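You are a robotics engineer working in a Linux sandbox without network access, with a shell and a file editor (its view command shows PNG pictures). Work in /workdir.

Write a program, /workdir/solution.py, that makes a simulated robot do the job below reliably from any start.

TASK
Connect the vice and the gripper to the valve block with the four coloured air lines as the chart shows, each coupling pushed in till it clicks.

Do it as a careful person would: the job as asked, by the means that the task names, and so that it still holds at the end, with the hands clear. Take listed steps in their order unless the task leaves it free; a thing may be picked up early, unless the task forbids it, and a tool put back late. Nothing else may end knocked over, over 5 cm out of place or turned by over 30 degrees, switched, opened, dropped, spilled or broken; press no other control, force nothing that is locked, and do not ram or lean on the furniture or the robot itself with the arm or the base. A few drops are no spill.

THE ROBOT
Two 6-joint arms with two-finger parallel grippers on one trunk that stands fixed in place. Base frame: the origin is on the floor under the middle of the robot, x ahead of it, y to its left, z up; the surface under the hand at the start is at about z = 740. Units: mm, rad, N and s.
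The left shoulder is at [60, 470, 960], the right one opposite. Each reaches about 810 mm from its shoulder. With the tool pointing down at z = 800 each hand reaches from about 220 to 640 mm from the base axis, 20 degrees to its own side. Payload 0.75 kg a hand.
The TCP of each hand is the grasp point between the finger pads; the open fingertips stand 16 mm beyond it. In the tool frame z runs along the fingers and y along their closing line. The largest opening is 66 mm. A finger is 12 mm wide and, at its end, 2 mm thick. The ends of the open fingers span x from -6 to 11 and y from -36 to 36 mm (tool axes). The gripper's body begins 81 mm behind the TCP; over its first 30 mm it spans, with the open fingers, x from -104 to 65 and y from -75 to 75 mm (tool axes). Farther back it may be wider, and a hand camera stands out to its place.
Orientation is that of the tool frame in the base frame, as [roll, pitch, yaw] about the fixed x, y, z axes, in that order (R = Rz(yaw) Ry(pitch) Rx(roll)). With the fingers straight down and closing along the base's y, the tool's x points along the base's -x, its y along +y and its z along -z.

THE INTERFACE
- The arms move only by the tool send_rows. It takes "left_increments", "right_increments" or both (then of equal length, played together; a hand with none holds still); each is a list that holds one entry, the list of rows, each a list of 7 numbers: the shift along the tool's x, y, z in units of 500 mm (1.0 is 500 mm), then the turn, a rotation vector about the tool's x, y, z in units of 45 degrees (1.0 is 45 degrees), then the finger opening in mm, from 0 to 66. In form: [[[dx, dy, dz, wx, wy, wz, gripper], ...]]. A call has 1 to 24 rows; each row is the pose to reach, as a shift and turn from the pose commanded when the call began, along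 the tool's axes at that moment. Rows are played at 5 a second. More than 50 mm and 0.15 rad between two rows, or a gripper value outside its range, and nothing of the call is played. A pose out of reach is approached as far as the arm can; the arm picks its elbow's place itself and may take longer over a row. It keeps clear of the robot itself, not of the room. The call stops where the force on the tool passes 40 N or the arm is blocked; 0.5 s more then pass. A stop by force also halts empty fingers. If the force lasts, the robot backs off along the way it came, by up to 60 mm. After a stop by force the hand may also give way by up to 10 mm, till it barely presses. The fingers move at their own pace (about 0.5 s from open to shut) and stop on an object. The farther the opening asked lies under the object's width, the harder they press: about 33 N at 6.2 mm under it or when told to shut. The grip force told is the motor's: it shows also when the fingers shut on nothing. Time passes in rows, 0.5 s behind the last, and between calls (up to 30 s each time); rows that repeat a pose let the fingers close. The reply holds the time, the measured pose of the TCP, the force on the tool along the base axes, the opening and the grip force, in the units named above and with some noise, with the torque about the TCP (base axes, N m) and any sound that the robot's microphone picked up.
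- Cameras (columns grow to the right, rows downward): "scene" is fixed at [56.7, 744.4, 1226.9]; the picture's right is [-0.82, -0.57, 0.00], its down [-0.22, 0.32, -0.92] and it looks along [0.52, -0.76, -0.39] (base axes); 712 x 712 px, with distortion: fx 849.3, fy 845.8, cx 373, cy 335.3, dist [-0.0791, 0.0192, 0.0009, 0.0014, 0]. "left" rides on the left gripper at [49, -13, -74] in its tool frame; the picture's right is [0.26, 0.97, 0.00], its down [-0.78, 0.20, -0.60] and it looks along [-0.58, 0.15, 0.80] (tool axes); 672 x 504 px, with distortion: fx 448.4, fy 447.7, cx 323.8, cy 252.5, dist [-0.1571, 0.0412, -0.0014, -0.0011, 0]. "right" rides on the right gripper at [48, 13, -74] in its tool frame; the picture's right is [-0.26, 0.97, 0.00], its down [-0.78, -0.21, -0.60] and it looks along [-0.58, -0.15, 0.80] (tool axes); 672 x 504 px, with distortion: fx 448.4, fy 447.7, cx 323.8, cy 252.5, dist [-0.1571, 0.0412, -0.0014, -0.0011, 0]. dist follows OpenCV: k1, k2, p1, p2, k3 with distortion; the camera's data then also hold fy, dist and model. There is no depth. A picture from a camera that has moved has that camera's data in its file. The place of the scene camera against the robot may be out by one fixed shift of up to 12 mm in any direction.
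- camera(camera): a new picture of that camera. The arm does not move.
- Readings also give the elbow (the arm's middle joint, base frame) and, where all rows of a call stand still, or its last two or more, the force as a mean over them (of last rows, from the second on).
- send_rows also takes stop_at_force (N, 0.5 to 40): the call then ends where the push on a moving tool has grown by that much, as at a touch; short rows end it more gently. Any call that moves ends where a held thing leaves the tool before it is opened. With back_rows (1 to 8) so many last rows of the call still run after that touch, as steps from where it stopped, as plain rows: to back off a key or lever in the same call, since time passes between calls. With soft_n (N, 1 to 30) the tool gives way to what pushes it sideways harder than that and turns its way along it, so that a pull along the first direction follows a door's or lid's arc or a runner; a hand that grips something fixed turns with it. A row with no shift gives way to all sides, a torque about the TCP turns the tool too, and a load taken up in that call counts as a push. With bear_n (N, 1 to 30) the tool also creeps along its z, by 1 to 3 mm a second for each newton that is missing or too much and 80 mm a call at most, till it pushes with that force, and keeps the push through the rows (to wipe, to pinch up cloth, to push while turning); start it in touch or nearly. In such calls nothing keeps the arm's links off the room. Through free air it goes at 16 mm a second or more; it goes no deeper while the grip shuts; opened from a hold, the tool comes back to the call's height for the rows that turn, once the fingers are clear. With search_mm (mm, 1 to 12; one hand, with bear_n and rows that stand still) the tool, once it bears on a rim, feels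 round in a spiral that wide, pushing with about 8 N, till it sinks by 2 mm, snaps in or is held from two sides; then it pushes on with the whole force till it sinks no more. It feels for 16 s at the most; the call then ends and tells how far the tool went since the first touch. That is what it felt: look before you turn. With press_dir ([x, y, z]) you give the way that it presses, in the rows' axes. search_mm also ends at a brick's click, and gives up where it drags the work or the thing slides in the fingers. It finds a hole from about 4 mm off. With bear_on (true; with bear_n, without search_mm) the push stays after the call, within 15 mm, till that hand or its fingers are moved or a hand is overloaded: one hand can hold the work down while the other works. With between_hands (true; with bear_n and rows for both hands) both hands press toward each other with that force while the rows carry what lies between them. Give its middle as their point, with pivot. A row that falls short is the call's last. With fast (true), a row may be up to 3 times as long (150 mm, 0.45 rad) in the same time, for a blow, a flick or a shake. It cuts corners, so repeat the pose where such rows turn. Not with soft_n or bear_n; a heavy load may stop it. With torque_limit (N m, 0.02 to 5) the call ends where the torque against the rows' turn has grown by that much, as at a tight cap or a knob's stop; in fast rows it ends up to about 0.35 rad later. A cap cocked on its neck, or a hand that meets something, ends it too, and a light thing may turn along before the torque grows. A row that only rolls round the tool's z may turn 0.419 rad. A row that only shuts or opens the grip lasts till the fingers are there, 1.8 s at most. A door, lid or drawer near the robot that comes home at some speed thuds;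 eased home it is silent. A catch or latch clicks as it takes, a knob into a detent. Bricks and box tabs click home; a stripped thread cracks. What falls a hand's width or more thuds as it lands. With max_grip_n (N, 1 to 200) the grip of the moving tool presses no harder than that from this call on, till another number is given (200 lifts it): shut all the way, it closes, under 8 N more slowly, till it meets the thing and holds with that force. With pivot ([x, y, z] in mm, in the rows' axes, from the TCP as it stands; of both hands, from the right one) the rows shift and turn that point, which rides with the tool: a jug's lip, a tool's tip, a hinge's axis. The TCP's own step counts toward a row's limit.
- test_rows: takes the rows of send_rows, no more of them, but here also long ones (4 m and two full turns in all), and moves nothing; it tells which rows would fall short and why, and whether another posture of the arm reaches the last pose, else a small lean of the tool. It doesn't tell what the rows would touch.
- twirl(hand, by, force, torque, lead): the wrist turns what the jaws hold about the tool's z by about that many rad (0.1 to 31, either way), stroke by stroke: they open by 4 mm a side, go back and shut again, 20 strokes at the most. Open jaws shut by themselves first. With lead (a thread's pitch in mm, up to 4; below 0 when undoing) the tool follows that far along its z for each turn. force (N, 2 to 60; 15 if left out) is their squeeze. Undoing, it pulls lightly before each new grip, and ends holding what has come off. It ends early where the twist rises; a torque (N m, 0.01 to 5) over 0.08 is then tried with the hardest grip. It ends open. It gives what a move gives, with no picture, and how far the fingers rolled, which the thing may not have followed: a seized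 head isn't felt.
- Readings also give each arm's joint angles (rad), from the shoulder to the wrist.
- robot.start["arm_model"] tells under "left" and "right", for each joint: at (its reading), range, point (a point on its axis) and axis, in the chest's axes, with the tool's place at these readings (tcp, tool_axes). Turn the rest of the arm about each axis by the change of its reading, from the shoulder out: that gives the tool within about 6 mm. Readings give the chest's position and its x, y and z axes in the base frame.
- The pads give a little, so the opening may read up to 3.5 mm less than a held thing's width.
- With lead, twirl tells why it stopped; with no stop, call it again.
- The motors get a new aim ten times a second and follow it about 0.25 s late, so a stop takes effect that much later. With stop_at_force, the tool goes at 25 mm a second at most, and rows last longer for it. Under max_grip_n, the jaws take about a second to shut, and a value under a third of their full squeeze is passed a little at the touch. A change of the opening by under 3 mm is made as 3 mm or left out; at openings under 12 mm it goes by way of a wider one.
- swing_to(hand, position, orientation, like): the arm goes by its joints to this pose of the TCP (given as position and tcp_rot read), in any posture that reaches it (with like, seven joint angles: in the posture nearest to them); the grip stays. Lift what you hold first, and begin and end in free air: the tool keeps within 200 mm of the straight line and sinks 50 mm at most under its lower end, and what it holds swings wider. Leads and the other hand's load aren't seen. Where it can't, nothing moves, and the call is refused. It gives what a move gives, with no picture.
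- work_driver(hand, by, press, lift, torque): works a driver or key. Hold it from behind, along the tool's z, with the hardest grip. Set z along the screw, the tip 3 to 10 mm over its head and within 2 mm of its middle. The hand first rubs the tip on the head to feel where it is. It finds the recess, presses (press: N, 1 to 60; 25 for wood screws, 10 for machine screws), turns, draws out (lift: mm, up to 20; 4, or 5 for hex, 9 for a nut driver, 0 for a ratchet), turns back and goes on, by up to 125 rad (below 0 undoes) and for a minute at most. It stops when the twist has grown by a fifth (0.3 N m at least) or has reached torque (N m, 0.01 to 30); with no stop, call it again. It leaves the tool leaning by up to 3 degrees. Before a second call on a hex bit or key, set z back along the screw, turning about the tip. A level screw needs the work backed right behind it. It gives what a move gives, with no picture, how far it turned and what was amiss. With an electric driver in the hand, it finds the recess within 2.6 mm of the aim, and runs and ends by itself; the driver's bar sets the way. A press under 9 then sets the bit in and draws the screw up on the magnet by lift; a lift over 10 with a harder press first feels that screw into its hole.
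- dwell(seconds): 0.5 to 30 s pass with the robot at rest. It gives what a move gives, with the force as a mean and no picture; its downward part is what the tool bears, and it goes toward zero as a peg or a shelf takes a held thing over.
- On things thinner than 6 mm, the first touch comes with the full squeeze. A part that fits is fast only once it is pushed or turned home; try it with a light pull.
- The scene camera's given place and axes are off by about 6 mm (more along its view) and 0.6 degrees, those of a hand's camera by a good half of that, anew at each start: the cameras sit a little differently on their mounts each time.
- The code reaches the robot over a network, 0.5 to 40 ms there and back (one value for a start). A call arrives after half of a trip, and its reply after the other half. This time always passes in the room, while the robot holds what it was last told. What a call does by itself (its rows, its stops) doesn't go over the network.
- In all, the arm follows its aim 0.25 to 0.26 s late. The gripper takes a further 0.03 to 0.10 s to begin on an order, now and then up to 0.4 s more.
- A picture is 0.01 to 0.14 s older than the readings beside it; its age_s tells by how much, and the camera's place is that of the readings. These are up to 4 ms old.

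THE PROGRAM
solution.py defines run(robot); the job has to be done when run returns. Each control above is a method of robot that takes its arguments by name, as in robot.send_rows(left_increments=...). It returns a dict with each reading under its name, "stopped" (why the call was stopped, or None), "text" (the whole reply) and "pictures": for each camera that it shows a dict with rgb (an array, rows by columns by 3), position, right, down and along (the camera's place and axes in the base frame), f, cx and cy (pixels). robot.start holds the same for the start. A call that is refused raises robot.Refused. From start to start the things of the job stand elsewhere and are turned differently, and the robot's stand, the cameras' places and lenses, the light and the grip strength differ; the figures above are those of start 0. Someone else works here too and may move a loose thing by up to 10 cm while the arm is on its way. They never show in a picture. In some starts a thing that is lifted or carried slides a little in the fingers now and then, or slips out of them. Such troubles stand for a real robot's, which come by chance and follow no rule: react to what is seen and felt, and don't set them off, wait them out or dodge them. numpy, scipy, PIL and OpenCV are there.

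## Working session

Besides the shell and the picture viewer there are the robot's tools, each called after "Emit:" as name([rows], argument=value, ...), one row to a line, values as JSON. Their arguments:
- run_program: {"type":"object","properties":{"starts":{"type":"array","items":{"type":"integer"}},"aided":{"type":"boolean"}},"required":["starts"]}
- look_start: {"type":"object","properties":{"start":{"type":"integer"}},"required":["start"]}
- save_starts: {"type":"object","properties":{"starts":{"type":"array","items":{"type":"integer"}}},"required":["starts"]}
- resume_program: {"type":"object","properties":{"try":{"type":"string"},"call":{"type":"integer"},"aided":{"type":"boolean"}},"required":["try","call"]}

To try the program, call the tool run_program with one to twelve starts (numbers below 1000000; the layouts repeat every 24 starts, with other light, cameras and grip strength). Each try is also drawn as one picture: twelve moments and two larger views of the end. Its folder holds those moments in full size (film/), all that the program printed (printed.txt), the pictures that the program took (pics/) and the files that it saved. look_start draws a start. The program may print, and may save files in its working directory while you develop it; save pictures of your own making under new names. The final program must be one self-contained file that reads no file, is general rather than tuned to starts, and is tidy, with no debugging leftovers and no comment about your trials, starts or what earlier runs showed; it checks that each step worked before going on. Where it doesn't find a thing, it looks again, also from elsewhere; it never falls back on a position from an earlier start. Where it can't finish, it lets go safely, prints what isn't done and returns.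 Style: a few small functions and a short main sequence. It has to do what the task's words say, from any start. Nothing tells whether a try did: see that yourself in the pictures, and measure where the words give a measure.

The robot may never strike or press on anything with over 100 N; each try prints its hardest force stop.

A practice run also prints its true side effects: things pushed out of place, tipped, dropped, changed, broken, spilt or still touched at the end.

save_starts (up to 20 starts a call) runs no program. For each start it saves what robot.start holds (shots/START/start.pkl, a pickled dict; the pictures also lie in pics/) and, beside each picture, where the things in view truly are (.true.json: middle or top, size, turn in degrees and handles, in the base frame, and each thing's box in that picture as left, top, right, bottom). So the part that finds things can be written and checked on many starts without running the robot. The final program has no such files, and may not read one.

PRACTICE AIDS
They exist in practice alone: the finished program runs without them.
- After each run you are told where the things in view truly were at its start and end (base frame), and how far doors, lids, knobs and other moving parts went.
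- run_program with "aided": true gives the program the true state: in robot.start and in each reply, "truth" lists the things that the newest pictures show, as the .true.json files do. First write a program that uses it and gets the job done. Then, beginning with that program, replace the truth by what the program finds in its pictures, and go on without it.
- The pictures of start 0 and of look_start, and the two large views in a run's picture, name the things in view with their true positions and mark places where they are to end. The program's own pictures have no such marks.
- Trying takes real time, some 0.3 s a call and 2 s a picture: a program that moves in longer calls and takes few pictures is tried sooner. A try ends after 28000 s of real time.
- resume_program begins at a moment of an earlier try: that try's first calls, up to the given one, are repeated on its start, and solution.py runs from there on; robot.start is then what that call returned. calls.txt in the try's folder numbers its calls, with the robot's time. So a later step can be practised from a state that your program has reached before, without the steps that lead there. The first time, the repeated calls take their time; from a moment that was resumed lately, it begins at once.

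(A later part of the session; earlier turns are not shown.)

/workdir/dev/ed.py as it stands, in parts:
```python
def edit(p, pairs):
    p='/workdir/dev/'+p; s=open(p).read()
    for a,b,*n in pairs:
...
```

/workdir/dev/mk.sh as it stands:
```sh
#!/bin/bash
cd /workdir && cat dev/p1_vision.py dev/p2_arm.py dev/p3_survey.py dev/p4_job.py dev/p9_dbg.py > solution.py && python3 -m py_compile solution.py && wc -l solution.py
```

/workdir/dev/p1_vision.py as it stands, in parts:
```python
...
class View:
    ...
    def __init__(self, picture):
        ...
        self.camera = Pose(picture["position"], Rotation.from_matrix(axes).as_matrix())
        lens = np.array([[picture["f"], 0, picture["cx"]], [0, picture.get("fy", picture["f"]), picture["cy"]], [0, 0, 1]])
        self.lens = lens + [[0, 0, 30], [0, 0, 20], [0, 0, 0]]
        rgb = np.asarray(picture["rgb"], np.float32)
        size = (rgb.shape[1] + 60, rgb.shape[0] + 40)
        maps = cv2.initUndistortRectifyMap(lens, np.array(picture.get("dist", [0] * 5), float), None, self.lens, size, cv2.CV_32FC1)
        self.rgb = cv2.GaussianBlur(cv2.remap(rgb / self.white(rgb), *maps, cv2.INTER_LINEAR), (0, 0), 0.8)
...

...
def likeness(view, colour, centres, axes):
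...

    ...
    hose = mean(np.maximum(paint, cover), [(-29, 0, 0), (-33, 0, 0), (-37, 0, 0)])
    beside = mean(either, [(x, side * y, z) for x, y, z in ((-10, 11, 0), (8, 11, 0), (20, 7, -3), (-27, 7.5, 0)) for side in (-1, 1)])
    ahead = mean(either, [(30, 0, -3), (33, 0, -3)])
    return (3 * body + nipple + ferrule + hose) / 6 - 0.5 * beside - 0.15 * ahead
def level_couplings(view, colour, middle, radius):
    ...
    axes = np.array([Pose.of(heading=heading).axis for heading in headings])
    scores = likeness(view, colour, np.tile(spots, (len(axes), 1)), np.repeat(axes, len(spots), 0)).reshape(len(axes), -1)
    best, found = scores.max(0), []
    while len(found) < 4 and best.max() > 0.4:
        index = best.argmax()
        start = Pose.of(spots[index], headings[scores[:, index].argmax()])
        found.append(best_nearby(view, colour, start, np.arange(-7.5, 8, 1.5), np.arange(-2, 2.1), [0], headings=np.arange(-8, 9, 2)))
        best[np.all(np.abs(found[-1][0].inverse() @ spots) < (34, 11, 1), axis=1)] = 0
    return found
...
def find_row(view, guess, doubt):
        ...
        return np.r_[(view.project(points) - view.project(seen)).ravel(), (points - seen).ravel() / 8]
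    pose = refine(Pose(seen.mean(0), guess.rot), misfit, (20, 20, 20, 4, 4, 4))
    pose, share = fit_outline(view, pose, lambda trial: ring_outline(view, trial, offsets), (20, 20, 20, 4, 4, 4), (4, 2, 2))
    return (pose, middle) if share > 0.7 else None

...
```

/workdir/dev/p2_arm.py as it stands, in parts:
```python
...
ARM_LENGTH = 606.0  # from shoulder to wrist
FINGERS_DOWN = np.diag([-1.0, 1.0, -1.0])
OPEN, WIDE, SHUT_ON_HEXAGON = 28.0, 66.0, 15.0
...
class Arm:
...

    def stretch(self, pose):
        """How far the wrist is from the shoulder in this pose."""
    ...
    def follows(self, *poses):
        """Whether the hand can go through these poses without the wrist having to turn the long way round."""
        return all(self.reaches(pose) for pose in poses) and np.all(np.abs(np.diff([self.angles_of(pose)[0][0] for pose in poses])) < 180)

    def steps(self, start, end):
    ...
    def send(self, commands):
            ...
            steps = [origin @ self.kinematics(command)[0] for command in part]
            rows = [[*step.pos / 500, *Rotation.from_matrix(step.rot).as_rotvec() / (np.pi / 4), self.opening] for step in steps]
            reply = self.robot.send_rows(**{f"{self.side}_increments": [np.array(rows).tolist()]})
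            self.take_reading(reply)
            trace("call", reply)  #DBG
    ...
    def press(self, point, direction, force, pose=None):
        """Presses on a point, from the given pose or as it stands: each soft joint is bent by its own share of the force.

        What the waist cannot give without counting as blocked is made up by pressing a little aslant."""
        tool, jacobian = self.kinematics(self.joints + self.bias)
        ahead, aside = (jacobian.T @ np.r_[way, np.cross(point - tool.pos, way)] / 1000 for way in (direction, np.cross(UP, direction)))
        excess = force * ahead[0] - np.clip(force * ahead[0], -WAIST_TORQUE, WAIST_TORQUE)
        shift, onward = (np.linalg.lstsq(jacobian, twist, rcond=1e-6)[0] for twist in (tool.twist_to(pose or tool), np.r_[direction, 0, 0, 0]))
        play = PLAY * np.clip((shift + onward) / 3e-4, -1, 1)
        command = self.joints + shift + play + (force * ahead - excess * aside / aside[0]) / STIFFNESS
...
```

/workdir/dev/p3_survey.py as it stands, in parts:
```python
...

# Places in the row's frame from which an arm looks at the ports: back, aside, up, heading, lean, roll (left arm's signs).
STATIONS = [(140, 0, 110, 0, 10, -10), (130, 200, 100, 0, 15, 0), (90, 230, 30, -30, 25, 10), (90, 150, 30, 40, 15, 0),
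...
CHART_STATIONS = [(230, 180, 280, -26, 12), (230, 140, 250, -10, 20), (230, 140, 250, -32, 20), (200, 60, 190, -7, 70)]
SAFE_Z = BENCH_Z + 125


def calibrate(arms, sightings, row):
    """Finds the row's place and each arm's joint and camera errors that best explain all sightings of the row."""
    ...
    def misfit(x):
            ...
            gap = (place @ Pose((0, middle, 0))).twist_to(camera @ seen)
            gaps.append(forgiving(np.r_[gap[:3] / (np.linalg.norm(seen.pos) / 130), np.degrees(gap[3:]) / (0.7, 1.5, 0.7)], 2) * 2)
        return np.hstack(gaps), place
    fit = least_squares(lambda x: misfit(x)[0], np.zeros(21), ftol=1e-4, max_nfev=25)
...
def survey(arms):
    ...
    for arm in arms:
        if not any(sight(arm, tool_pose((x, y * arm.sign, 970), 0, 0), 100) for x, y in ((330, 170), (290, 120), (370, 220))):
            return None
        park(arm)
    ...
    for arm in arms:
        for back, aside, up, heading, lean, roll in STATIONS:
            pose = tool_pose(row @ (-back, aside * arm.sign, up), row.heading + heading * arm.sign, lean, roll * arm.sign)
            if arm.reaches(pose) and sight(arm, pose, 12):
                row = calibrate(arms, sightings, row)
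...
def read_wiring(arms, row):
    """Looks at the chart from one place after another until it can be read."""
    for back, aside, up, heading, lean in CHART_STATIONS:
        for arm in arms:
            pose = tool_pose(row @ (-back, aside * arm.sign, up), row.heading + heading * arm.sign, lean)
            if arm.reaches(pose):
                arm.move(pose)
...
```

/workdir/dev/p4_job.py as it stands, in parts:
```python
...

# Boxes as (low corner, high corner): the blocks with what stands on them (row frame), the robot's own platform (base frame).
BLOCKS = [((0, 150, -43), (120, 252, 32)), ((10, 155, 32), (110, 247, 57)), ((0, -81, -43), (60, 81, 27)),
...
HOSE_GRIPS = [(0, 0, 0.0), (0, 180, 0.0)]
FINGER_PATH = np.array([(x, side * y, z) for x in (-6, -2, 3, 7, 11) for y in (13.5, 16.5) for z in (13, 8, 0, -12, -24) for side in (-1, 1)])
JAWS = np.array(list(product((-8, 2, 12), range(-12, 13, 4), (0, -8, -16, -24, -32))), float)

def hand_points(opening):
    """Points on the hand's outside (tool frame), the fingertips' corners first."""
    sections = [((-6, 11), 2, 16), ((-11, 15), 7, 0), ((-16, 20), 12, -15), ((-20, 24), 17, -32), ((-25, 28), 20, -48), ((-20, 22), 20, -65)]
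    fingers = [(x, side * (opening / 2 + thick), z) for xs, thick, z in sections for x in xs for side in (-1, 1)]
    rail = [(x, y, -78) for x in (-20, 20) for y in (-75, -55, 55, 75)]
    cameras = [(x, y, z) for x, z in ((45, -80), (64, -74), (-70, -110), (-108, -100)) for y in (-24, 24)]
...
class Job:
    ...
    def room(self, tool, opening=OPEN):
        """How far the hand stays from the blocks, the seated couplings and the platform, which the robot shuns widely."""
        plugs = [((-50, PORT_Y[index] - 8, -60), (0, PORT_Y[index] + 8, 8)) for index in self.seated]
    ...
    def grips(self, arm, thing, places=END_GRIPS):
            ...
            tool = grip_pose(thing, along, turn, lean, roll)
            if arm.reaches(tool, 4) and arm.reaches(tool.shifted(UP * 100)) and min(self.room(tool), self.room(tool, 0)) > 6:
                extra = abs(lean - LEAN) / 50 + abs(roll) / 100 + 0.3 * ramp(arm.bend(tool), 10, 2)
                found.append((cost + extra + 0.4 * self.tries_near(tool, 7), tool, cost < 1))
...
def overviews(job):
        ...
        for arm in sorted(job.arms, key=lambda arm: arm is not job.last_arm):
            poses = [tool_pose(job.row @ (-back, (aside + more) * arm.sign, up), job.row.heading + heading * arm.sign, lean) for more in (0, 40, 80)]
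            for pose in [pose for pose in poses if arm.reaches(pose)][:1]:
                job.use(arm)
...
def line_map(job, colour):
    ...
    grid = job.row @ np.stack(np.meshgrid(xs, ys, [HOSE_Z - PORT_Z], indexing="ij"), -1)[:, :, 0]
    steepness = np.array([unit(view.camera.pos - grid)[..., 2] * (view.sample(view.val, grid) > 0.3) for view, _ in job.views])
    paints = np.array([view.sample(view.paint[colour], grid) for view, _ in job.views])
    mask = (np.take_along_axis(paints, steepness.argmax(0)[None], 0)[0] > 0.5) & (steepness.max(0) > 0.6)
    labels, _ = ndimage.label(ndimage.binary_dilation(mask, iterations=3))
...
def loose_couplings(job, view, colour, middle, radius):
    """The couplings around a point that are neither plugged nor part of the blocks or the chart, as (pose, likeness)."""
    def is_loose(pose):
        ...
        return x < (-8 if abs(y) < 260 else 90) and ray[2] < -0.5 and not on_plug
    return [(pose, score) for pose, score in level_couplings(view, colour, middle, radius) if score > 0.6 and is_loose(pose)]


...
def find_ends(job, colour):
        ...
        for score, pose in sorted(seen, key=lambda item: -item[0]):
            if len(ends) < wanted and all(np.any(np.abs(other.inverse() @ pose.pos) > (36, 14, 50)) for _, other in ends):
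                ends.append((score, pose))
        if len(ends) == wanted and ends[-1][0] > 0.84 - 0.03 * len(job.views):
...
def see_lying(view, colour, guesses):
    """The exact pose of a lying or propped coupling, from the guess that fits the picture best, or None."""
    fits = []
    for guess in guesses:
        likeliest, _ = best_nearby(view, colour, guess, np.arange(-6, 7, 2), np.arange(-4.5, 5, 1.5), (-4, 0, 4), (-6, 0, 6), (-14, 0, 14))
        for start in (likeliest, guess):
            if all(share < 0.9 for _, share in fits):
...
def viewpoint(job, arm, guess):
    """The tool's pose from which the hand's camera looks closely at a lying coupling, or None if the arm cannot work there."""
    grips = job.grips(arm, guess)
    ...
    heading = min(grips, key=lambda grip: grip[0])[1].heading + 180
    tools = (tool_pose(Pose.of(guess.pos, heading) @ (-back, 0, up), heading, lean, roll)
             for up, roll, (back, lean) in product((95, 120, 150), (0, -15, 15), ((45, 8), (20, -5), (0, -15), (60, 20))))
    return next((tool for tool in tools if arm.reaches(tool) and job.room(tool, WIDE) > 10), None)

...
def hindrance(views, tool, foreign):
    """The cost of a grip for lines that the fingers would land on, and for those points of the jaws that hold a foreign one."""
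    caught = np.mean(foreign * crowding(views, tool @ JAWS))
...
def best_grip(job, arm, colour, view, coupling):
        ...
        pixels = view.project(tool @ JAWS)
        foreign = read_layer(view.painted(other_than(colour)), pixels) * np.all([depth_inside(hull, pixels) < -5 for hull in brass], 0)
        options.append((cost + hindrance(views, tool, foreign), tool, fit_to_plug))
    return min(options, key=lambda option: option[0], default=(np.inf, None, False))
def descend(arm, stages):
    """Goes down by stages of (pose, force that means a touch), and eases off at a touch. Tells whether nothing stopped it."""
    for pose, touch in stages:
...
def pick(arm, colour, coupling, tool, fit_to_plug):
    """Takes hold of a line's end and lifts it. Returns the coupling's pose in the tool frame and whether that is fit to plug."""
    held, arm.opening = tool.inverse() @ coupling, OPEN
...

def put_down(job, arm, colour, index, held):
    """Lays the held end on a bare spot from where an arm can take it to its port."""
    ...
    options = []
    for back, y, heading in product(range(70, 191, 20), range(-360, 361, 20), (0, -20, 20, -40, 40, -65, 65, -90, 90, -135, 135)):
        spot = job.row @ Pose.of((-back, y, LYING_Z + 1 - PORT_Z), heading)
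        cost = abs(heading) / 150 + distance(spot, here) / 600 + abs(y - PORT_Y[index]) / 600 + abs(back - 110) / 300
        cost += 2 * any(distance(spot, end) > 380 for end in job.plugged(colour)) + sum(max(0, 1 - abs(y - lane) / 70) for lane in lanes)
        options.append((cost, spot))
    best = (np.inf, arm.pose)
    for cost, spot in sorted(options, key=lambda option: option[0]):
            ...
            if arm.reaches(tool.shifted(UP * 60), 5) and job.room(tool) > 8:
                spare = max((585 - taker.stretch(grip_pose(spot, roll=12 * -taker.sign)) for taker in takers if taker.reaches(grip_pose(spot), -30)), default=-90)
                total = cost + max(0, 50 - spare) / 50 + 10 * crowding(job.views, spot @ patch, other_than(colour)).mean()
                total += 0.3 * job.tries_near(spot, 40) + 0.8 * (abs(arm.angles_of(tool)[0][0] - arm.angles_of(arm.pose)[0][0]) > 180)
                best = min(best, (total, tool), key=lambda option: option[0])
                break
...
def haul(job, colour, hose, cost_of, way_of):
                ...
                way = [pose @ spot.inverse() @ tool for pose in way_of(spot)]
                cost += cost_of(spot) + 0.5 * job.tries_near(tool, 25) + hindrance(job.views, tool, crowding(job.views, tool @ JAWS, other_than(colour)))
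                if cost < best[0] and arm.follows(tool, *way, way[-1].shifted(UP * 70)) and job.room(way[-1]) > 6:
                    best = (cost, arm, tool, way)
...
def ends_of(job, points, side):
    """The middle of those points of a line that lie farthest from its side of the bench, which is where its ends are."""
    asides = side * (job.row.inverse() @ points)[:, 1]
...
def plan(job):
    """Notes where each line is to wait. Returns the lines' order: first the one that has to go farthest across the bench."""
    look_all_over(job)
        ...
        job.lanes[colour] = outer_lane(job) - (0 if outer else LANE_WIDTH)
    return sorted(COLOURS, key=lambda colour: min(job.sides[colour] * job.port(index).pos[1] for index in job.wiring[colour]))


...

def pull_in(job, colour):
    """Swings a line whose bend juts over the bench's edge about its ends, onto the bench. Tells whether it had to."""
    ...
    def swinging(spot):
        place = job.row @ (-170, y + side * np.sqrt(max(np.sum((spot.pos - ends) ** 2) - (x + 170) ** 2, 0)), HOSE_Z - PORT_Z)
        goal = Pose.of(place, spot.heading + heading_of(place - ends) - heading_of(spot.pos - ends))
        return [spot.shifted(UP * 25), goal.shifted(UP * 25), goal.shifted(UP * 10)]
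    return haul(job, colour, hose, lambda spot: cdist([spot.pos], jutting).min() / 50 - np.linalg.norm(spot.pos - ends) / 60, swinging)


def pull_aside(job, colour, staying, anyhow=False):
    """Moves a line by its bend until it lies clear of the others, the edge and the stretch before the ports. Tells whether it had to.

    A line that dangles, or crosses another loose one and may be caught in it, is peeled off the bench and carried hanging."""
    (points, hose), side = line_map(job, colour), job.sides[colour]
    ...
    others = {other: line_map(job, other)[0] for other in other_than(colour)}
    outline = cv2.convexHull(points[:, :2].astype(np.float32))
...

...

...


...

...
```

```bash
cd /workdir/dev; mkdir -p bak46; cp p*.py bak46/; python3 - <<'E'
import sys; sys.path.insert(0,'/workdir/dev')
from ed import *
edit('p1_vision.py', [
('''        lens = np.array([[picture["f"], 0, picture["cx"]], [0, picture.get("fy", picture["f"]), picture["cy"]], [0, 0, 1]])
''','''        fx, fy, dist = picture["f"], picture.get("fy", picture["f"]), np.array(picture.get("dist", [0] * 5), float)
        lens = np.array([[fx, 0, picture["cx"]], [0, fy, picture["cy"]], [0, 0, 1]])
'''),
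('''cv2.initUndistortRectifyMap(lens, np.array(picture.get("dist", [0] * 5), float), None,''','''cv2.initUndistortRectifyMap(lens, dist, None,'''),
('''    beside = mean(either, [(x, side * y, z) for x, y, z in ((-10, 11, 0), (8, 11, 0), (20, 7, -3), (-27, 7.5, 0)) for side in (-1, 1)])
''','''    flank = ((-10, 11, 0), (8, 11, 0), (20, 7, -3), (-27, 7.5, 0))
    beside = mean(either, [(x, side * y, z) for x, y, z in flank for side in (-1, 1)])
'''),
('''    scores = likeness(view, colour, np.tile(spots, (len(axes), 1)), np.repeat(axes, len(spots), 0)).reshape(len(axes), -1)
''','''    scores = likeness(view, colour, np.tile(spots, (len(axes), 1)), np.repeat(axes, len(spots), 0))
    scores = scores.reshape(len(axes), -1)
'''),
('''        found.append(best_nearby(view, colour, start, np.arange(-7.5, 8, 1.5), np.arange(-2, 2.1), [0], headings=np.arange(-8, 9, 2)))
''','''        shifts = np.arange(-7.5, 8, 1.5), np.arange(-2, 2.1), [0]
        found.append(best_nearby(view, colour, start, *shifts, headings=np.arange(-8, 9, 2)))
'''),
('''    pose = refine(Pose(seen.mean(0), guess.rot), misfit, (20, 20, 20, 4, 4, 4))
    pose, share = fit_outline(view, pose, lambda trial: ring_outline(view, trial, offsets), (20, 20, 20, 4, 4, 4), (4, 2, 2))
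''','''    spread = (20, 20, 20, 4, 4, 4)
    pose = refine(Pose(seen.mean(0), guess.rot), misfit, spread)
    pose, share = fit_outline(view, pose, lambda trial: ring_outline(view, trial, offsets), spread, (4, 2, 2))
'''),
])
edit('p2_arm.py', [
('''        return all(self.reaches(pose) for pose in poses) and np.all(np.abs(np.diff([self.angles_of(pose)[0][0] for pose in poses])) < 180)
''','''        return all(map(self.reaches, poses)) and np.all(np.abs(np.diff(list(map(self.wrist_heading, poses)))) < 180)
'''),
('''    def stretch(self, pose):''','''    def wrist_heading(self, pose):
        return self.angles_of(pose)[0][0]

    def stretch(self, pose):'''),
('''            rows = [[*step.pos / 500, *Rotation.from_matrix(step.rot).as_rotvec() / (np.pi / 4), self.opening] for step in steps]
            reply = self.robot.send_rows(**{f"{self.side}_increments": [np.array(rows).tolist()]})
''','''            rows = [np.r_[Pose().twist_to(step) / ROW_UNITS, self.opening].tolist() for step in steps]
            reply = self.robot.send_rows(**{f"{self.side}_increments": [rows]})
'''),
('''FINGERS_DOWN = ''','''ROW_UNITS = np.repeat([500, np.pi / 4], 3)
FINGERS_DOWN = '''),
('''        """Presses on a point, from the given pose or as it stands: each soft joint is bent by its own share of the force.
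''','''        """Presses on a point, from the given pose or as it stands: each soft joint is bent by its share of the force.
'''),
('''        ahead, aside = (jacobian.T @ np.r_[way, np.cross(point - tool.pos, way)] / 1000 for way in (direction, np.cross(UP, direction)))
''','''        ways, twists = (direction, np.cross(UP, direction)), (tool.twist_to(pose or tool), np.r_[direction, 0, 0, 0])
        ahead, aside = (jacobian.T @ np.r_[way, np.cross(point - tool.pos, way)] / 1000 for way in ways)
'''),
('''for twist in (tool.twist_to(pose or tool), np.r_[direction, 0, 0, 0]))
''','''for twist in twists)
'''),
])
edit('p3_survey.py', [
('''# Places in the row's frame from which an arm looks at the ports: back, aside, up, heading, lean, roll (left arm's signs).''',
 '''# Places from which an arm looks at the ports: back, aside, up, heading, lean, roll (row frame, left arm's signs).'''),
('''            gaps.append(forgiving(np.r_[gap[:3] / (np.linalg.norm(seen.pos) / 130), np.degrees(gap[3:]) / (0.7, 1.5, 0.7)], 2) * 2)
''','''            noise = np.r_[[np.linalg.norm(seen.pos) / 130] * 3, np.radians([0.7, 1.5, 0.7])]
            gaps.append(2 * forgiving(gap / noise, 2))
'''),
('''def calibrate(arms, sightings, row):''','''def station_pose(row, arm, back, aside, up, heading, lean, roll=0):
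    """The tool's pose at a place in the row's frame, mirrored for the right arm."""
    return tool_pose(row @ (-back, aside * arm.sign, up), row.heading + heading * arm.sign, lean, roll * arm.sign)


def calibrate(arms, sightings, row):'''),
('''        if not any(sight(arm, tool_pose((x, y * arm.sign, 970), 0, 0), 100) for x, y in ((330, 170), (290, 120), (370, 220))):
''','''        if not any(sight(arm, tool_pose((x, y * arm.sign, 970), 0, 0), 100) for x, y in FIRST_LOOKS):
'''),
('''SAFE_Z = ''','''FIRST_LOOKS = [(330, 170), (290, 120), (370, 220)]  # before the row is known: ahead, aside (base frame)
SAFE_Z = '''),
('''        for back, aside, up, heading, lean, roll in STATIONS:
            pose = tool_pose(row @ (-back, aside * arm.sign, up), row.heading + heading * arm.sign, lean, roll * arm.sign)
''','''        for station in STATIONS:
            pose = station_pose(row, arm, *station)
'''),
('''    for back, aside, up, heading, lean in CHART_STATIONS:
        for arm in arms:
            pose = tool_pose(row @ (-back, aside * arm.sign, up), row.heading + heading * arm.sign, lean)
''','''    for station in CHART_STATIONS:
        for arm in arms:
            pose = station_pose(row, arm, *station)
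'''),
])
edit('p4_job.py', [
('''# Boxes as (low corner, high corner): the blocks with what stands on them (row frame), the robot's own platform (base frame).''',
 '''# Boxes as (low corner, high corner): the blocks with what stands on them (row frame), the platform (base frame).'''),
('''FINGER_PATH = np.array([(x, side * y, z) for x in (-6, -2, 3, 7, 11) for y in (13.5, 16.5) for z in (13, 8, 0, -12, -24) for side in (-1, 1)])
''','''FINGER_PATH = np.array(list(product((-6, -2, 3, 7, 11), (-16.5, -13.5, 13.5, 16.5), (13, 8, 0, -12, -24))), float)
'''),
('''    sections = [((-6, 11), 2, 16), ((-11, 15), 7, 0), ((-16, 20), 12, -15), ((-20, 24), 17, -32), ((-25, 28), 20, -48), ((-20, 22), 20, -65)]
''','''    sections = [((-6, 11), 2, 16), ((-11, 15), 7, 0), ((-16, 20), 12, -15),
                ((-20, 24), 17, -32), ((-25, 28), 20, -48), ((-20, 22), 20, -65)]
'''),
('''"""How far the hand stays from the blocks, the seated couplings and the platform, which the robot shuns widely."""''',
 '''"""How far the hand stays from the blocks, the seated couplings and the robot's own platform."""'''),
('''            if arm.reaches(tool, 4) and arm.reaches(tool.shifted(UP * 100)) and min(self.room(tool), self.room(tool, 0)) > 6:
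''','''            in_reach = arm.reaches(tool, 4) and arm.reaches(tool.shifted(UP * 100))
            if in_reach and min(self.room(tool), self.room(tool, 0)) > 6:
'''),
('''            poses = [tool_pose(job.row @ (-back, (aside + more) * arm.sign, up), job.row.heading + heading * arm.sign, lean) for more in (0, 40, 80)]
''','''            poses = [station_pose(job.row, arm, back, aside + more, up, heading, lean) for more in (0, 40, 80)]
'''),
('''    steepness = np.array([unit(view.camera.pos - grid)[..., 2] * (view.sample(view.val, grid) > 0.3) for view, _ in job.views])
    paints = np.array([view.sample(view.paint[colour], grid) for view, _ in job.views])
''','''    views = [view for view, _ in job.views]
    steepness = np.array([unit(view.camera.pos - grid)[..., 2] * (view.sample(view.val, grid) > 0.3) for view in views])
    paints = np.array([view.sample(view.paint[colour], grid) for view in views])
'''),
('''"""The couplings around a point that are neither plugged nor part of the blocks or the chart, as (pose, likeness)."""''',
 '''"""The couplings around a point that are neither plugged nor part of the blocks or chart, as (pose, likeness)."""'''),
('''    return [(pose, score) for pose, score in level_couplings(view, colour, middle, radius) if score > 0.6 and is_loose(pose)]
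''','''    found = level_couplings(view, colour, middle, radius)
    return [(pose, score) for pose, score in found if score > 0.6 and is_loose(pose)]
'''),
('''            if len(ends) < wanted and all(np.any(np.abs(other.inverse() @ pose.pos) > (36, 14, 50)) for _, other in ends):
''','''            is_new = all(np.any(np.abs(other.inverse() @ pose.pos) > (36, 14, 50)) for _, other in ends)
            if is_new and len(ends) < wanted:
'''),
('''    fits = []
    for guess in guesses:
        likeliest, _ = best_nearby(view, colour, guess, np.arange(-6, 7, 2), np.arange(-4.5, 5, 1.5), (-4, 0, 4), (-6, 0, 6), (-14, 0, 14))
''','''    fits, shifts = [], (np.arange(-6, 7, 2), np.arange(-4.5, 5, 1.5), (-4, 0, 4))
    for guess in guesses:
        likeliest, _ = best_nearby(view, colour, guess, *shifts, headings=(-6, 0, 6), pitches=(-14, 0, 14))
'''),
('''"""The tool's pose from which the hand's camera looks closely at a lying coupling, or None if the arm cannot work there."""''',
 '''"""The tool's pose for a close look at a lying coupling, or None if the arm cannot work there."""'''),
('''    tools = (tool_pose(Pose.of(guess.pos, heading) @ (-back, 0, up), heading, lean, roll)
             for up, roll, (back, lean) in product((95, 120, 150), (0, -15, 15), ((45, 8), (20, -5), (0, -15), (60, 20))))
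''','''    stances = product((95, 120, 150), (0, -15, 15), ((45, 8), (20, -5), (0, -15), (60, 20)))
    tools = (tool_pose(Pose.of(guess.pos, heading) @ (-back, 0, up), heading, lean, roll)
             for up, roll, (back, lean) in stances)
'''),
('''"""The cost of a grip for lines that the fingers would land on, and for those points of the jaws that hold a foreign one."""''',
 '''"""The cost of a grip for lines that the fingers would land on, and for a foreign one between the jaws."""'''),
('''        foreign = read_layer(view.painted(other_than(colour)), pixels) * np.all([depth_inside(hull, pixels) < -5 for hull in brass], 0)
''','''        off_brass = np.all([depth_inside(hull, pixels) < -5 for hull in brass], 0)
        foreign = read_layer(view.painted(other_than(colour)), pixels) * off_brass
'''),
('''"""Goes down by stages of (pose, force that means a touch), and eases off at a touch. Tells whether nothing stopped it."""''',
 '''"""Goes down by stages of (pose, force that means a touch) and eases off at a touch. Tells whether it could."""'''),
('''"""Takes hold of a line's end and lifts it. Returns the coupling's pose in the tool frame and whether that is fit to plug."""''',
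 '''"""Takes a line's end and lifts it. Returns the coupling's pose in the tool frame and whether it is fit to plug."""'''),
('''    for back, y, heading in product(range(70, 191, 20), range(-360, 361, 20), (0, -20, 20, -40, 40, -65, 65, -90, 90, -135, 135)):
''','''    headings = (0, -20, 20, -40, 40, -65, 65, -90, 90, -135, 135)
    for back, y, heading in product(range(70, 191, 20), range(-360, 361, 20), headings):
'''),
('''        cost += 2 * any(distance(spot, end) > 380 for end in job.plugged(colour)) + sum(max(0, 1 - abs(y - lane) / 70) for lane in lanes)
''','''        cost += 2 * any(distance(spot, end) > 380 for end in job.plugged(colour))
        cost += sum(max(0, 1 - abs(y - lane) / 70) for lane in lanes)
'''),
('''                spare = max((585 - taker.stretch(grip_pose(spot, roll=12 * -taker.sign)) for taker in takers if taker.reaches(grip_pose(spot), -30)), default=-90)
                total = cost + max(0, 50 - spare) / 50 + 10 * crowding(job.views, spot @ patch, other_than(colour)).mean()
                total += 0.3 * job.tries_near(spot, 40) + 0.8 * (abs(arm.angles_of(tool)[0][0] - arm.angles_of(arm.pose)[0][0]) > 180)
''','''                total = cost + strain(takers, spot) + 10 * crowding(job.views, spot @ patch, other_than(colour)).mean()
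                total += 0.3 * job.tries_near(spot, 40)
                total += 0.8 * (abs(arm.wrist_heading(tool) - arm.wrist_heading(arm.pose)) > 180)
'''),
('''def put_down(job, arm, colour, index, held):''','''def strain(arms, spot):
    """The cost of a coupling's place for being near or beyond the end of these arms' reach."""
    able = [arm for arm in arms if arm.reaches(grip_pose(spot), -30)]
    stretch = min((arm.stretch(grip_pose(spot, roll=-12 * arm.sign)) for arm in able), default=675)
    return max(0, stretch - 535) / 50


def put_down(job, arm, colour, index, held):'''),
('''                cost += cost_of(spot) + 0.5 * job.tries_near(tool, 25) + hindrance(job.views, tool, crowding(job.views, tool @ JAWS, other_than(colour)))
''','''                foreign = crowding(job.views, tool @ JAWS, other_than(colour))
                cost += cost_of(spot) + 0.5 * job.tries_near(tool, 25) + hindrance(job.views, tool, foreign)
'''),
('''"""The middle of those points of a line that lie farthest from its side of the bench, which is where its ends are."""''',
 '''"""Where a waiting line's ends are: at those of its points that lie farthest from its side of the bench."""'''),
('''"""Notes where each line is to wait. Returns the lines' order: first the one that has to go farthest across the bench."""''',
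 '''"""Notes where each line is to wait. Returns their order: first the one that goes farthest across the bench."""'''),
('''    return sorted(COLOURS, key=lambda colour: min(job.sides[colour] * job.port(index).pos[1] for index in job.wiring[colour]))
''','''    ys = {colour: np.array([job.port(index).pos[1] for index in job.wiring[colour]]) for colour in COLOURS}
    return sorted(COLOURS, key=lambda colour: min(job.sides[colour] * ys[colour]))
'''),
('''        place = job.row @ (-170, y + side * np.sqrt(max(np.sum((spot.pos - ends) ** 2) - (x + 170) ** 2, 0)), HOSE_Z - PORT_Z)
''','''        aside = np.sqrt(max(np.sum((spot.pos - ends) ** 2) - (x + 170) ** 2, 0))
        place = job.row @ (-170, y + side * aside, HOSE_Z - PORT_Z)
'''),
('''    return haul(job, colour, hose, lambda spot: cdist([spot.pos], jutting).min() / 50 - np.linalg.norm(spot.pos - ends) / 60, swinging)
''','''
    def cost_of(spot):
        return cdist([spot.pos], jutting).min() / 50 - np.linalg.norm(spot.pos - ends) / 60
    return haul(job, colour, hose, cost_of, swinging)
'''),
('''    """Moves a line by its bend until it lies clear of the others, the edge and the stretch before the ports. Tells whether it had to.

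    A line that dangles, or crosses another loose one and may be caught in it, is peeled off the bench and carried hanging."""''',
'''    """Moves a line by its bend, clear of the others, the edge and the stretch before the ports. Tells whether it did.

    A line that dangles, or crosses a loose one and may be caught in it, is peeled off the bench and carried hanging."""'''),
('''    outline = cv2.convexHull(points[:, :2].astype(np.float32))
    crossing = [other for other in others if sum(cv2.pointPolygonTest(outline, point[:2], True) > 10 for point in others[other]) > 10]
''','''    crossing = [other for other in others if crosses(points, others[other])]
'''),
('''def pull_in(job, colour):''','''def crosses(points, others):
    """Whether some of another line's points lie well within a line's outline."""
    outline = cv2.convexHull(points[:, :2].astype(np.float32))
    return sum(cv2.pointPolygonTest(outline, point[:2], True) > 10 for point in others) > 10


def pull_in(job, colour):'''),
('''        place = job.row @ (-back, side * min(aside + share * np.linalg.norm(spot.pos - ends), 610), HOSE_Z + height - PORT_Z)
''','''        outward = min(aside + share * np.linalg.norm(spot.pos - ends), 610)
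        place = job.row @ (-back, side * outward, HOSE_Z + height - PORT_Z)
'''),
('''        way = [spot.shifted((ends - spot.pos) * share + UP * height) for share, height in ((0.05, 100), (0.2, 220), (0.33, top))]
        way += [in_lane(spot, share, height) for share, height in ((0.1, top), (0.1, top - 50), (0.45, 210), (0.75, 130), (1, 35), (1.1, 10))]
        return [Pose(pose.pos, Pose.of(roll=side * TILT * ramp(pose.pos[2] - HOSE_Z, 10, 250)).rot @ pose.rot) for pose in way]

    ways = [hanging, dragging] if (dangles or crossing) and not any(job.plugged(other) for other in crossing) else [dragging]
    return any(haul(job, colour, hose, lambda spot: abs(bend - np.linalg.norm(spot.pos - ends)) / 40, way) for way in ways)
''','''        rising = [(0.05, 100), (0.2, 220), (0.33, top)]
        sinking = [(0.1, top), (0.1, top - 50), (0.45, 210), (0.75, 130), (1, 35), (1.1, 10)]
        way = [spot.shifted((ends - spot.pos) * share + UP * height) for share, height in rising]
        way += [in_lane(spot, share, height) for share, height in sinking]
        tilts = [Pose.of(roll=side * TILT * ramp(pose.pos[2] - HOSE_Z, 10, 250)) for pose in way]
        return [Pose(pose.pos, tilt.rot @ pose.rot) for pose, tilt in zip(way, tilts)]

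    def cost_of(spot):
        return abs(bend - np.linalg.norm(spot.pos - ends)) / 40
    may_hang = (dangles or crossing) and not any(job.plugged(other) for other in crossing)
    return any(haul(job, colour, hose, cost_of, way) for way in ([hanging, dragging] if may_hang else [dragging]))
'''),
('''"""The held coupling's pose in the tool frame as the picture shows it, or None, also if it sits too near the fingertips."""''',
 '''"""The held coupling's pose in the tool frame, or None if it is not seen or sits too near the fingertips."""'''),
('''    hidden = [hull_of(view, coupling, part) for part in (NIPPLE, HEXAGON)]
    seen, share = fit_outline(view, port, lambda trial: ring_outline(view, trial, [0], hidden), (3, 3, 3, 0.1, 0.1, 0.1), (12, 6, 3, 2))
''','''    hidden, spread = [hull_of(view, coupling, part) for part in (NIPPLE, HEXAGON)], (3, 3, 3, 0.1, 0.1, 0.1)
    seen, share = fit_outline(view, port, lambda trial: ring_outline(view, trial, [0], hidden), spread, (12, 6, 3, 2))
'''),
('''"""Pushes firmly and rocks the coupling a little about its nipple, until it clicks or slides in the fingers. Then eases off."""''',
 '''"""Pushes firmly and rocks the coupling a little about its nipple, until it clicks or slides in the fingers."""'''),
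('''"""Steers the held coupling into a port. Returns the port's and the coupling's poses as seen, and whether it went in."""''',
 '''"""Steers the held coupling into a port. Returns the poses of both as seen, and whether it went in."""'''),
('''"""Takes the held coupling to its port and pushes it in until it clicks. If it does not go in, it is laid down again."""''',
 '''"""Takes the held coupling to its port and pushes it in until it clicks, or else lays it down again."""'''),
('''"""Which end should go to which port, as (cost, end, port), so that the hose keeps its bend and drags the other end least."""''',
 '''"""Which end should go to which port, as (cost, end, port), so that the hose keeps its bend and drags least."""'''),
('''            options.append((cost + 0.6 * job.tries_near(end, 9) + arm.stretch(grip_pose(end)) / 1000, (arm, end, index)))
''','''            cost += 0.6 * job.tries_near(end, 9) + arm.stretch(grip_pose(end)) / 1000
            options.append((cost, (arm, end, index)))
'''),
])
E
for f in p1_vision.py p2_arm.py p3_survey.py p4_job.py; do awk -v f=$f 'length($0)>120 && !/#DBG/ {print f":"NR": "$0}' $f; done; cd ..; dev/mk.sh; python3 -m pyflakes solution.py 2>&1 | head
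```

```text
1560 solution.py
python3.13: No module named pyflakes
```

Emit:
run_program(starts=[180,204,157,182,206,228,146,159])

```text
start 180: the program ran to its end; ended at 1117 s after 700 calls; force stops 0; side effects: none; picture: runs/047_start180/film.png
truly, at the start (base frame, mm): blue air line middle [408.0, 224.0, 744.0]; blue coupling middle [364.0, 88.0, 747.0], turned 69.0 degrees; blue coupling middle [411.0, 78.0, 747.0], turned 71.0 degrees; yellow air line middle [226.0, -259.0, 745.0]; yellow coupling middle [196.0, -122.0, 749.0], turned -73.0 degrees; yellow coupling middle [232.0, -118.0, 747.0], turned -12.0 degrees; red air line middle [339.0, -137.0, 744.0]; red coupling middle [330.0, 5.0, 747.0], turned 129.0 degrees; red coupling middle [378.0, 4.0, 747.0], turned 65.0 degrees; green air line middle [249.0, 293.0, 744.0]; green coupling middle [240.0, 150.0, 747.0], turned 114.0 degrees; green coupling middle [288.0, 155.0, 747.0], turned 83.0 degrees; air line chart middle [724.0, 176.0, 873.0], turned -102.0 degrees
truly, at the end (base frame, mm): blue air line middle [305.0, 100.0, 766.0]; blue coupling middle [433.0, -10.0, 782.0], turned 87.0 degrees; blue coupling middle [433.0, 226.0, 782.0], turned 94.0 degrees; yellow air line middle [322.0, 151.0, 766.0]; yellow coupling middle [433.0, 274.0, 782.0], turned 96.0 degrees; yellow coupling middle [433.0, 30.0, 782.0], turned 93.0 degrees; red air line middle [305.0, -51.0, 767.0]; red coupling middle [433.0, 70.0, 782.0], turned -89.0 degrees; red coupling middle [433.0, -174.0, 782.0], turned 89.0 degrees; green air line middle [304.0, -8.0, 760.0]; green coupling middle [433.0, -126.0, 782.0], turned 99.0 degrees; green coupling middle [433.0, 110.0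, 782.0], turned 94.0 degrees
All eight couplings clicked home.

start 204: the program ran to its end; ended at 1034 s after 642 calls; force stops 0; side effects: none; picture: runs/047_start204/film.png
truly, at the start (base frame, mm): blue air line middle [408.0, 224.0, 744.0]; blue coupling middle [364.0, 88.0, 747.0], turned 69.0 degrees; blue coupling middle [411.0, 78.0, 747.0], turned 71.0 degrees; yellow air line middle [226.0, -259.0, 745.0]; yellow coupling middle [197.0, -122.0, 749.0], turned -73.0 degrees; yellow coupling middle [232.0, -118.0, 747.0], turned -12.0 degrees; red air line middle [339.0, -136.0, 744.0]; red coupling middle [330.0, 5.0, 747.0], turned 129.0 degrees; red coupling middle [378.0, 4.0, 747.0], turned 65.0 degrees; green air line middle [249.0, 294.0, 744.0]; green coupling middle [240.0, 150.0, 747.0], turned 114.0 degrees; green coupling middle [288.0, 155.0, 747.0], turned 83.0 degrees
truly, at the end (base frame, mm): blue air line middle [304.0, 102.0, 765.0]; blue coupling middle [433.0, -10.0, 782.0], turned 93.0 degrees; blue coupling middle [433.0, 226.0, 782.0], turned 90.0 degrees; yellow air line middle [327.0, 129.0, 771.0]; yellow coupling middle [433.0, 274.0, 782.0], turned -89.0 degrees; yellow coupling middle [433.0, 30.0, 782.0], turned 91.0 degrees; red air line middle [305.0, -51.0, 763.0]; red coupling middle [433.0, 70.0, 782.0], turned 70.0 degrees; red coupling middle [433.0, -174.0, 782.0], turned 84.0 degrees; green air line middle [337.0, 31.0, 772.0]; green coupling middle [433.0, -125.0, 782.0], turned -90.0 degrees; green coupling middle [433.0, 110.0, 782.0], turned 90.0 degrees
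All eight couplings clicked home.

start 157: the program ran to its end; ended at 996 s after 620 calls; force stops 0; side effects: none; picture: runs/047_start157/film.png
truly, at the start (base frame, mm): blue air line middle [417.0, 303.0, 744.0]; blue coupling middle [335.0, 186.0, 747.0], turned 52.0 degrees; blue coupling middle [377.0, 163.0, 747.0], turned 55.0 degrees; yellow air line middle [314.0, -55.0, 745.0]; yellow coupling middle [316.0, 89.0, 747.0], turned -5.0 degrees; yellow coupling middle [364.0, 80.0, 747.0], turned 5.0 degrees; red air line middle [344.0, -130.0, 744.0]; red coupling middle [333.0, 13.0, 747.0], turned 109.0 degrees; red coupling middle [381.0, 8.0, 747.0], turned 80.0 degrees; green air line middle [237.0, 367.0, 744.0]; green coupling middle [240.0, 223.0, 747.0], turned 119.0 degrees; green coupling middle [287.0, 232.0, 747.0], turned 88.0 degrees; air line chart middle [723.0, -13.0, 873.0], turned -106.0 degrees
truly, at the end (base frame, mm): blue air line middle [304.0, 103.0, 765.0]; blue coupling middle [433.0, -10.0, 782.0], turned -76.0 degrees; blue coupling middle [433.0, 226.0, 782.0], turned 91.0 degrees; yellow air line middle [304.0, 152.0, 763.0]; yellow coupling middle [433.0, 274.0, 782.0], turned -89.0 degrees; yellow coupling middle [433.0, 30.0, 782.0], turned 87.0 degrees; red air line middle [309.0, -50.0, 768.0]; red coupling middle [433.0, 70.0, 782.0], turned 89.0 degrees; red coupling middle [433.0, -174.0, 782.0], turned 87.0 degrees; green air line middle [304.0, -8.0, 763.0]; green coupling middle [433.0, -126.0, 782.0], turned -79.0 degrees; green coupling middle [433.0, 110.0, 782.0], turned 90.0 degrees
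All eight couplings clicked home.

start 182: the program ran to its end; ended at 1141 s after 681 calls; force stops 0; side effects: none; picture: runs/047_start182/film.png
truly, at the start (base frame, mm): blue air line middle [343.0, 232.0, 744.0]; blue coupling middle [306.0, 92.0, 747.0], turned 56.0 degrees; blue coupling middle [354.0, 88.0, 747.0], turned 98.0 degrees; yellow air line middle [236.0, -282.0, 744.0]; yellow coupling middle [204.0, -142.0, 747.0], turned 43.0 degrees; yellow coupling middle [252.0, -139.0, 747.0], turned 117.0 degrees; red air line middle [328.0, -236.0, 744.0]; red coupling middle [360.0, -96.0, 747.0], turned 73.0 degrees; red coupling middle [405.0, -114.0, 747.0], turned 71.0 degrees; green air line middle [270.0, 136.0, 744.0]; green coupling middle [215.0, 8.0, 747.0], turned 60.0 degrees; green coupling middle [259.0, -10.0, 747.0], turned 68.0 degrees
truly, at the end (base frame, mm): blue air line middle [303.0, 10.0, 764.0]; blue coupling middle [433.0, -110.0, 782.0], turned -91.0 degrees; blue coupling middle [433.0, 126.0, 782.0], turned -91.0 degrees; yellow air line middle [304.0, 52.0, 763.0]; yellow coupling middle [433.0, 174.0, 782.0], turned -89.0 degrees; yellow coupling middle [433.0, -70.0, 782.0], turned 88.0 degrees; red air line middle [308.0, -152.0, 772.0]; red coupling middle [433.0, -30.0, 782.0], turned 91.0 degrees; red coupling middle [433.0, -274.0, 782.0], turned 92.0 degrees; green air line middle [305.0, -113.0, 761.0]; green coupling middle [433.0, -226.0, 782.0], turned -91.0 degrees; green coupling middle [433.0, 10.0, 782.0], turned 97.0 degrees
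All eight couplings clicked home.

start 206: the program ran to its end; ended at 1103 s after 679 calls; force stops 0; side effects: none; picture: runs/047_start206/film.png
truly, at the start (base frame, mm): blue air line middle [343.0, 232.0, 744.0]; blue coupling middle [306.0, 92.0, 747.0], turned 56.0 degrees; blue coupling middle [354.0, 88.0, 747.0], turned 98.0 degrees; yellow air line middle [236.0, -282.0, 744.0]; yellow coupling middle [204.0, -141.0, 747.0], turned 43.0 degrees; yellow coupling middle [252.0, -139.0, 747.0], turned 117.0 degrees; red air line middle [328.0, -236.0, 744.0]; red coupling middle [360.0, -96.0, 747.0], turned 73.0 degrees; red coupling middle [405.0, -114.0, 747.0], turned 71.0 degrees; green air line middle [270.0, 136.0, 744.0]; green coupling middle [215.0, 8.0, 747.0], turned 60.0 degrees; green coupling middle [259.0, -10.0, 747.0], turned 68.0 degrees
truly, at the end (base frame, mm): blue air line middle [303.0, 10.0, 764.0]; blue coupling middle [433.0, -110.0, 782.0], turned -91.0 degrees; blue coupling middle [433.0, 126.0, 782.0], turned -90.0 degrees; yellow air line middle [304.0, 52.0, 763.0]; yellow coupling middle [433.0, 174.0, 782.0], turned -89.0 degrees; yellow coupling middle [433.0, -70.0, 782.0], turned 90.0 degrees; red air line middle [305.0, -152.0, 766.0]; red coupling middle [433.0, -30.0, 782.0], turned -90.0 degrees; red coupling middle [433.0, -274.0, 782.0], turned 89.0 degrees; green air line middle [305.0, -112.0, 760.0]; green coupling middle [433.0, -226.0, 782.0], turned -94.0 degrees; green coupling middle [433.0, 10.0, 782.0], turned 96.0 degrees
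All eight couplings clicked home.

start 228: the program ran to its end; ended at 1311 s after 792 calls; force stops 0; side effects: none; picture: runs/047_start228/film.png
truly, at the start (base frame, mm): blue air line middle [408.0, 224.0, 744.0]; blue coupling middle [364.0, 88.0, 747.0], turned 69.0 degrees; blue coupling middle [411.0, 78.0, 747.0], turned 71.0 degrees; yellow air line middle [226.0, -259.0, 745.0]; yellow coupling middle [197.0, -122.0, 749.0], turned -73.0 degrees; yellow coupling middle [232.0, -118.0, 747.0], turned -12.0 degrees; red air line middle [339.0, -136.0, 744.0]; red coupling middle [330.0, 5.0, 747.0], turned 129.0 degrees; red coupling middle [378.0, 4.0, 747.0], turned 65.0 degrees; green air line middle [249.0, 294.0, 744.0]; green coupling middle [240.0, 150.0, 747.0], turned 114.0 degrees; green coupling middle [288.0, 155.0, 747.0], turned 83.0 degrees; air line chart middle [724.0, 176.0, 873.0], turned -102.0 degrees
truly, at the end (base frame, mm): blue air line middle [314.0, 114.0, 776.0]; blue coupling middle [433.0, -10.0, 782.0], turned 96.0 degrees; blue coupling middle [433.0, 226.0, 782.0], turned 90.0 degrees; yellow air line middle [323.0, 146.0, 770.0]; yellow coupling middle [433.0, 274.0, 782.0], turned -89.0 degrees; yellow coupling middle [433.0, 30.0, 782.0], turned -127.0 degrees; red air line middle [304.0, -50.0, 767.0]; red coupling middle [433.0, 70.0, 782.0], turned -88.0 degrees; red coupling middle [433.0, -174.0, 782.0], turned 87.0 degrees; green air line middle [304.0, -9.0, 761.0]; green coupling middle [433.0, -126.0, 782.0], turned -92.0 degrees; green coupling middle [433.0, 110.0, 782.0], turned 91.0 degrees
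All eight couplings clicked home.

start 146: the program ran to its end; ended at 1393 s after 809 calls; force stops 0; side effects: none; picture: runs/047_start146/film.png
truly, at the start (base frame, mm): blue air line middle [351.0, 301.0, 744.0]; blue coupling middle [401.0, 165.0, 747.0], turned -30.0 degrees; blue coupling middle [443.0, 190.0, 747.0], turned 150.0 degrees; yellow air line middle [322.0, -242.0, 744.0]; yellow coupling middle [270.0, -107.0, 747.0], turned 51.0 degrees; yellow coupling middle [317.0, -98.0, 747.0], turned 125.0 degrees; red air line middle [462.0, -189.0, 744.0]; red coupling middle [404.0, -60.0, 747.0], turned 107.0 degrees; red coupling middle [449.0, -44.0, 747.0], turned 115.0 degrees; green air line middle [393.0, 215.0, 750.0]; green coupling middle [344.0, 80.0, 747.0], turned 20.0 degrees; green coupling middle [392.0, 75.0, 747.0], turned -30.0 degrees
truly, at the end (base frame, mm): blue air line middle [353.0, 106.0, 765.0]; blue coupling middle [483.0, -10.0, 781.0], turned -93.0 degrees; blue coupling middle [483.0, 226.0, 782.0], turned 91.0 degrees; yellow air line middle [354.0, 153.0, 766.0]; yellow coupling middle [483.0, 274.0, 782.0], turned 90.0 degrees; yellow coupling middle [483.0, 30.0, 782.0], turned 87.0 degrees; red air line middle [356.0, -49.0, 764.0]; red coupling middle [483.0, 70.0, 782.0], turned -91.0 degrees; red coupling middle [483.0, -174.0, 782.0], turned 88.0 degrees; green air line middle [453.0, -8.0, 779.0]; green coupling middle [483.0, -126.0, 782.0], turned -90.0 degrees; green coupling middle [483.0, 110.0, 781.0], turned -89.0 degrees
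All eight couplings clicked home.

start 159: the program ran to its end; ended at 1553 s after 896 calls; force stops 0; side effects: none; picture: runs/047_start159/film.png
truly, at the start (base frame, mm): blue air line middle [487.0, 197.0, 745.0]; blue coupling middle [423.0, 72.0, 747.0], turned 10.0 degrees; blue coupling middle [467.0, 52.0, 747.0], turned 73.0 degrees; yellow air line middle [293.0, -219.0, 744.0]; yellow coupling middle [302.0, -75.0, 747.0], turned 6.0 degrees; yellow coupling middle [349.0, -85.0, 747.0], turned 52.0 degrees; red air line middle [508.0, -248.0, 744.0]; red coupling middle [429.0, -130.0, 747.0], turned 115.0 degrees; red coupling middle [471.0, -108.0, 747.0], turned 126.0 degrees; green air line middle [424.0, 111.0, 744.0]; green coupling middle [401.0, -31.0, 747.0], turned 108.0 degrees; green coupling middle [449.0, -30.0, 747.0], turned 77.0 degrees
truly, at the end (base frame, mm): blue air line middle [429.0, 48.0, 773.0]; blue coupling middle [533.0, 176.0, 782.0], turned 91.0 degrees; blue coupling middle [533.0, -60.0, 782.0], turned -90.0 degrees; yellow air line middle [406.0, 104.0, 758.0]; yellow coupling middle [533.0, 224.0, 782.0], turned -86.0 degrees; yellow coupling middle [533.0, -20.0, 782.0], turned -87.0 degrees; red air line middle [406.0, -104.0, 770.0]; red coupling middle [533.0, 20.0, 782.0], turned -90.0 degrees; red coupling middle [533.0, -224.0, 782.0], turned -84.0 degrees; green air line middle [404.0, -61.0, 766.0]; green coupling middle [533.0, 60.0, 782.0], turned -79.0 degrees; green coupling middle [533.0, -176.0, 782.0], turned -86.0 degrees
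All eight couplings clicked home.
```

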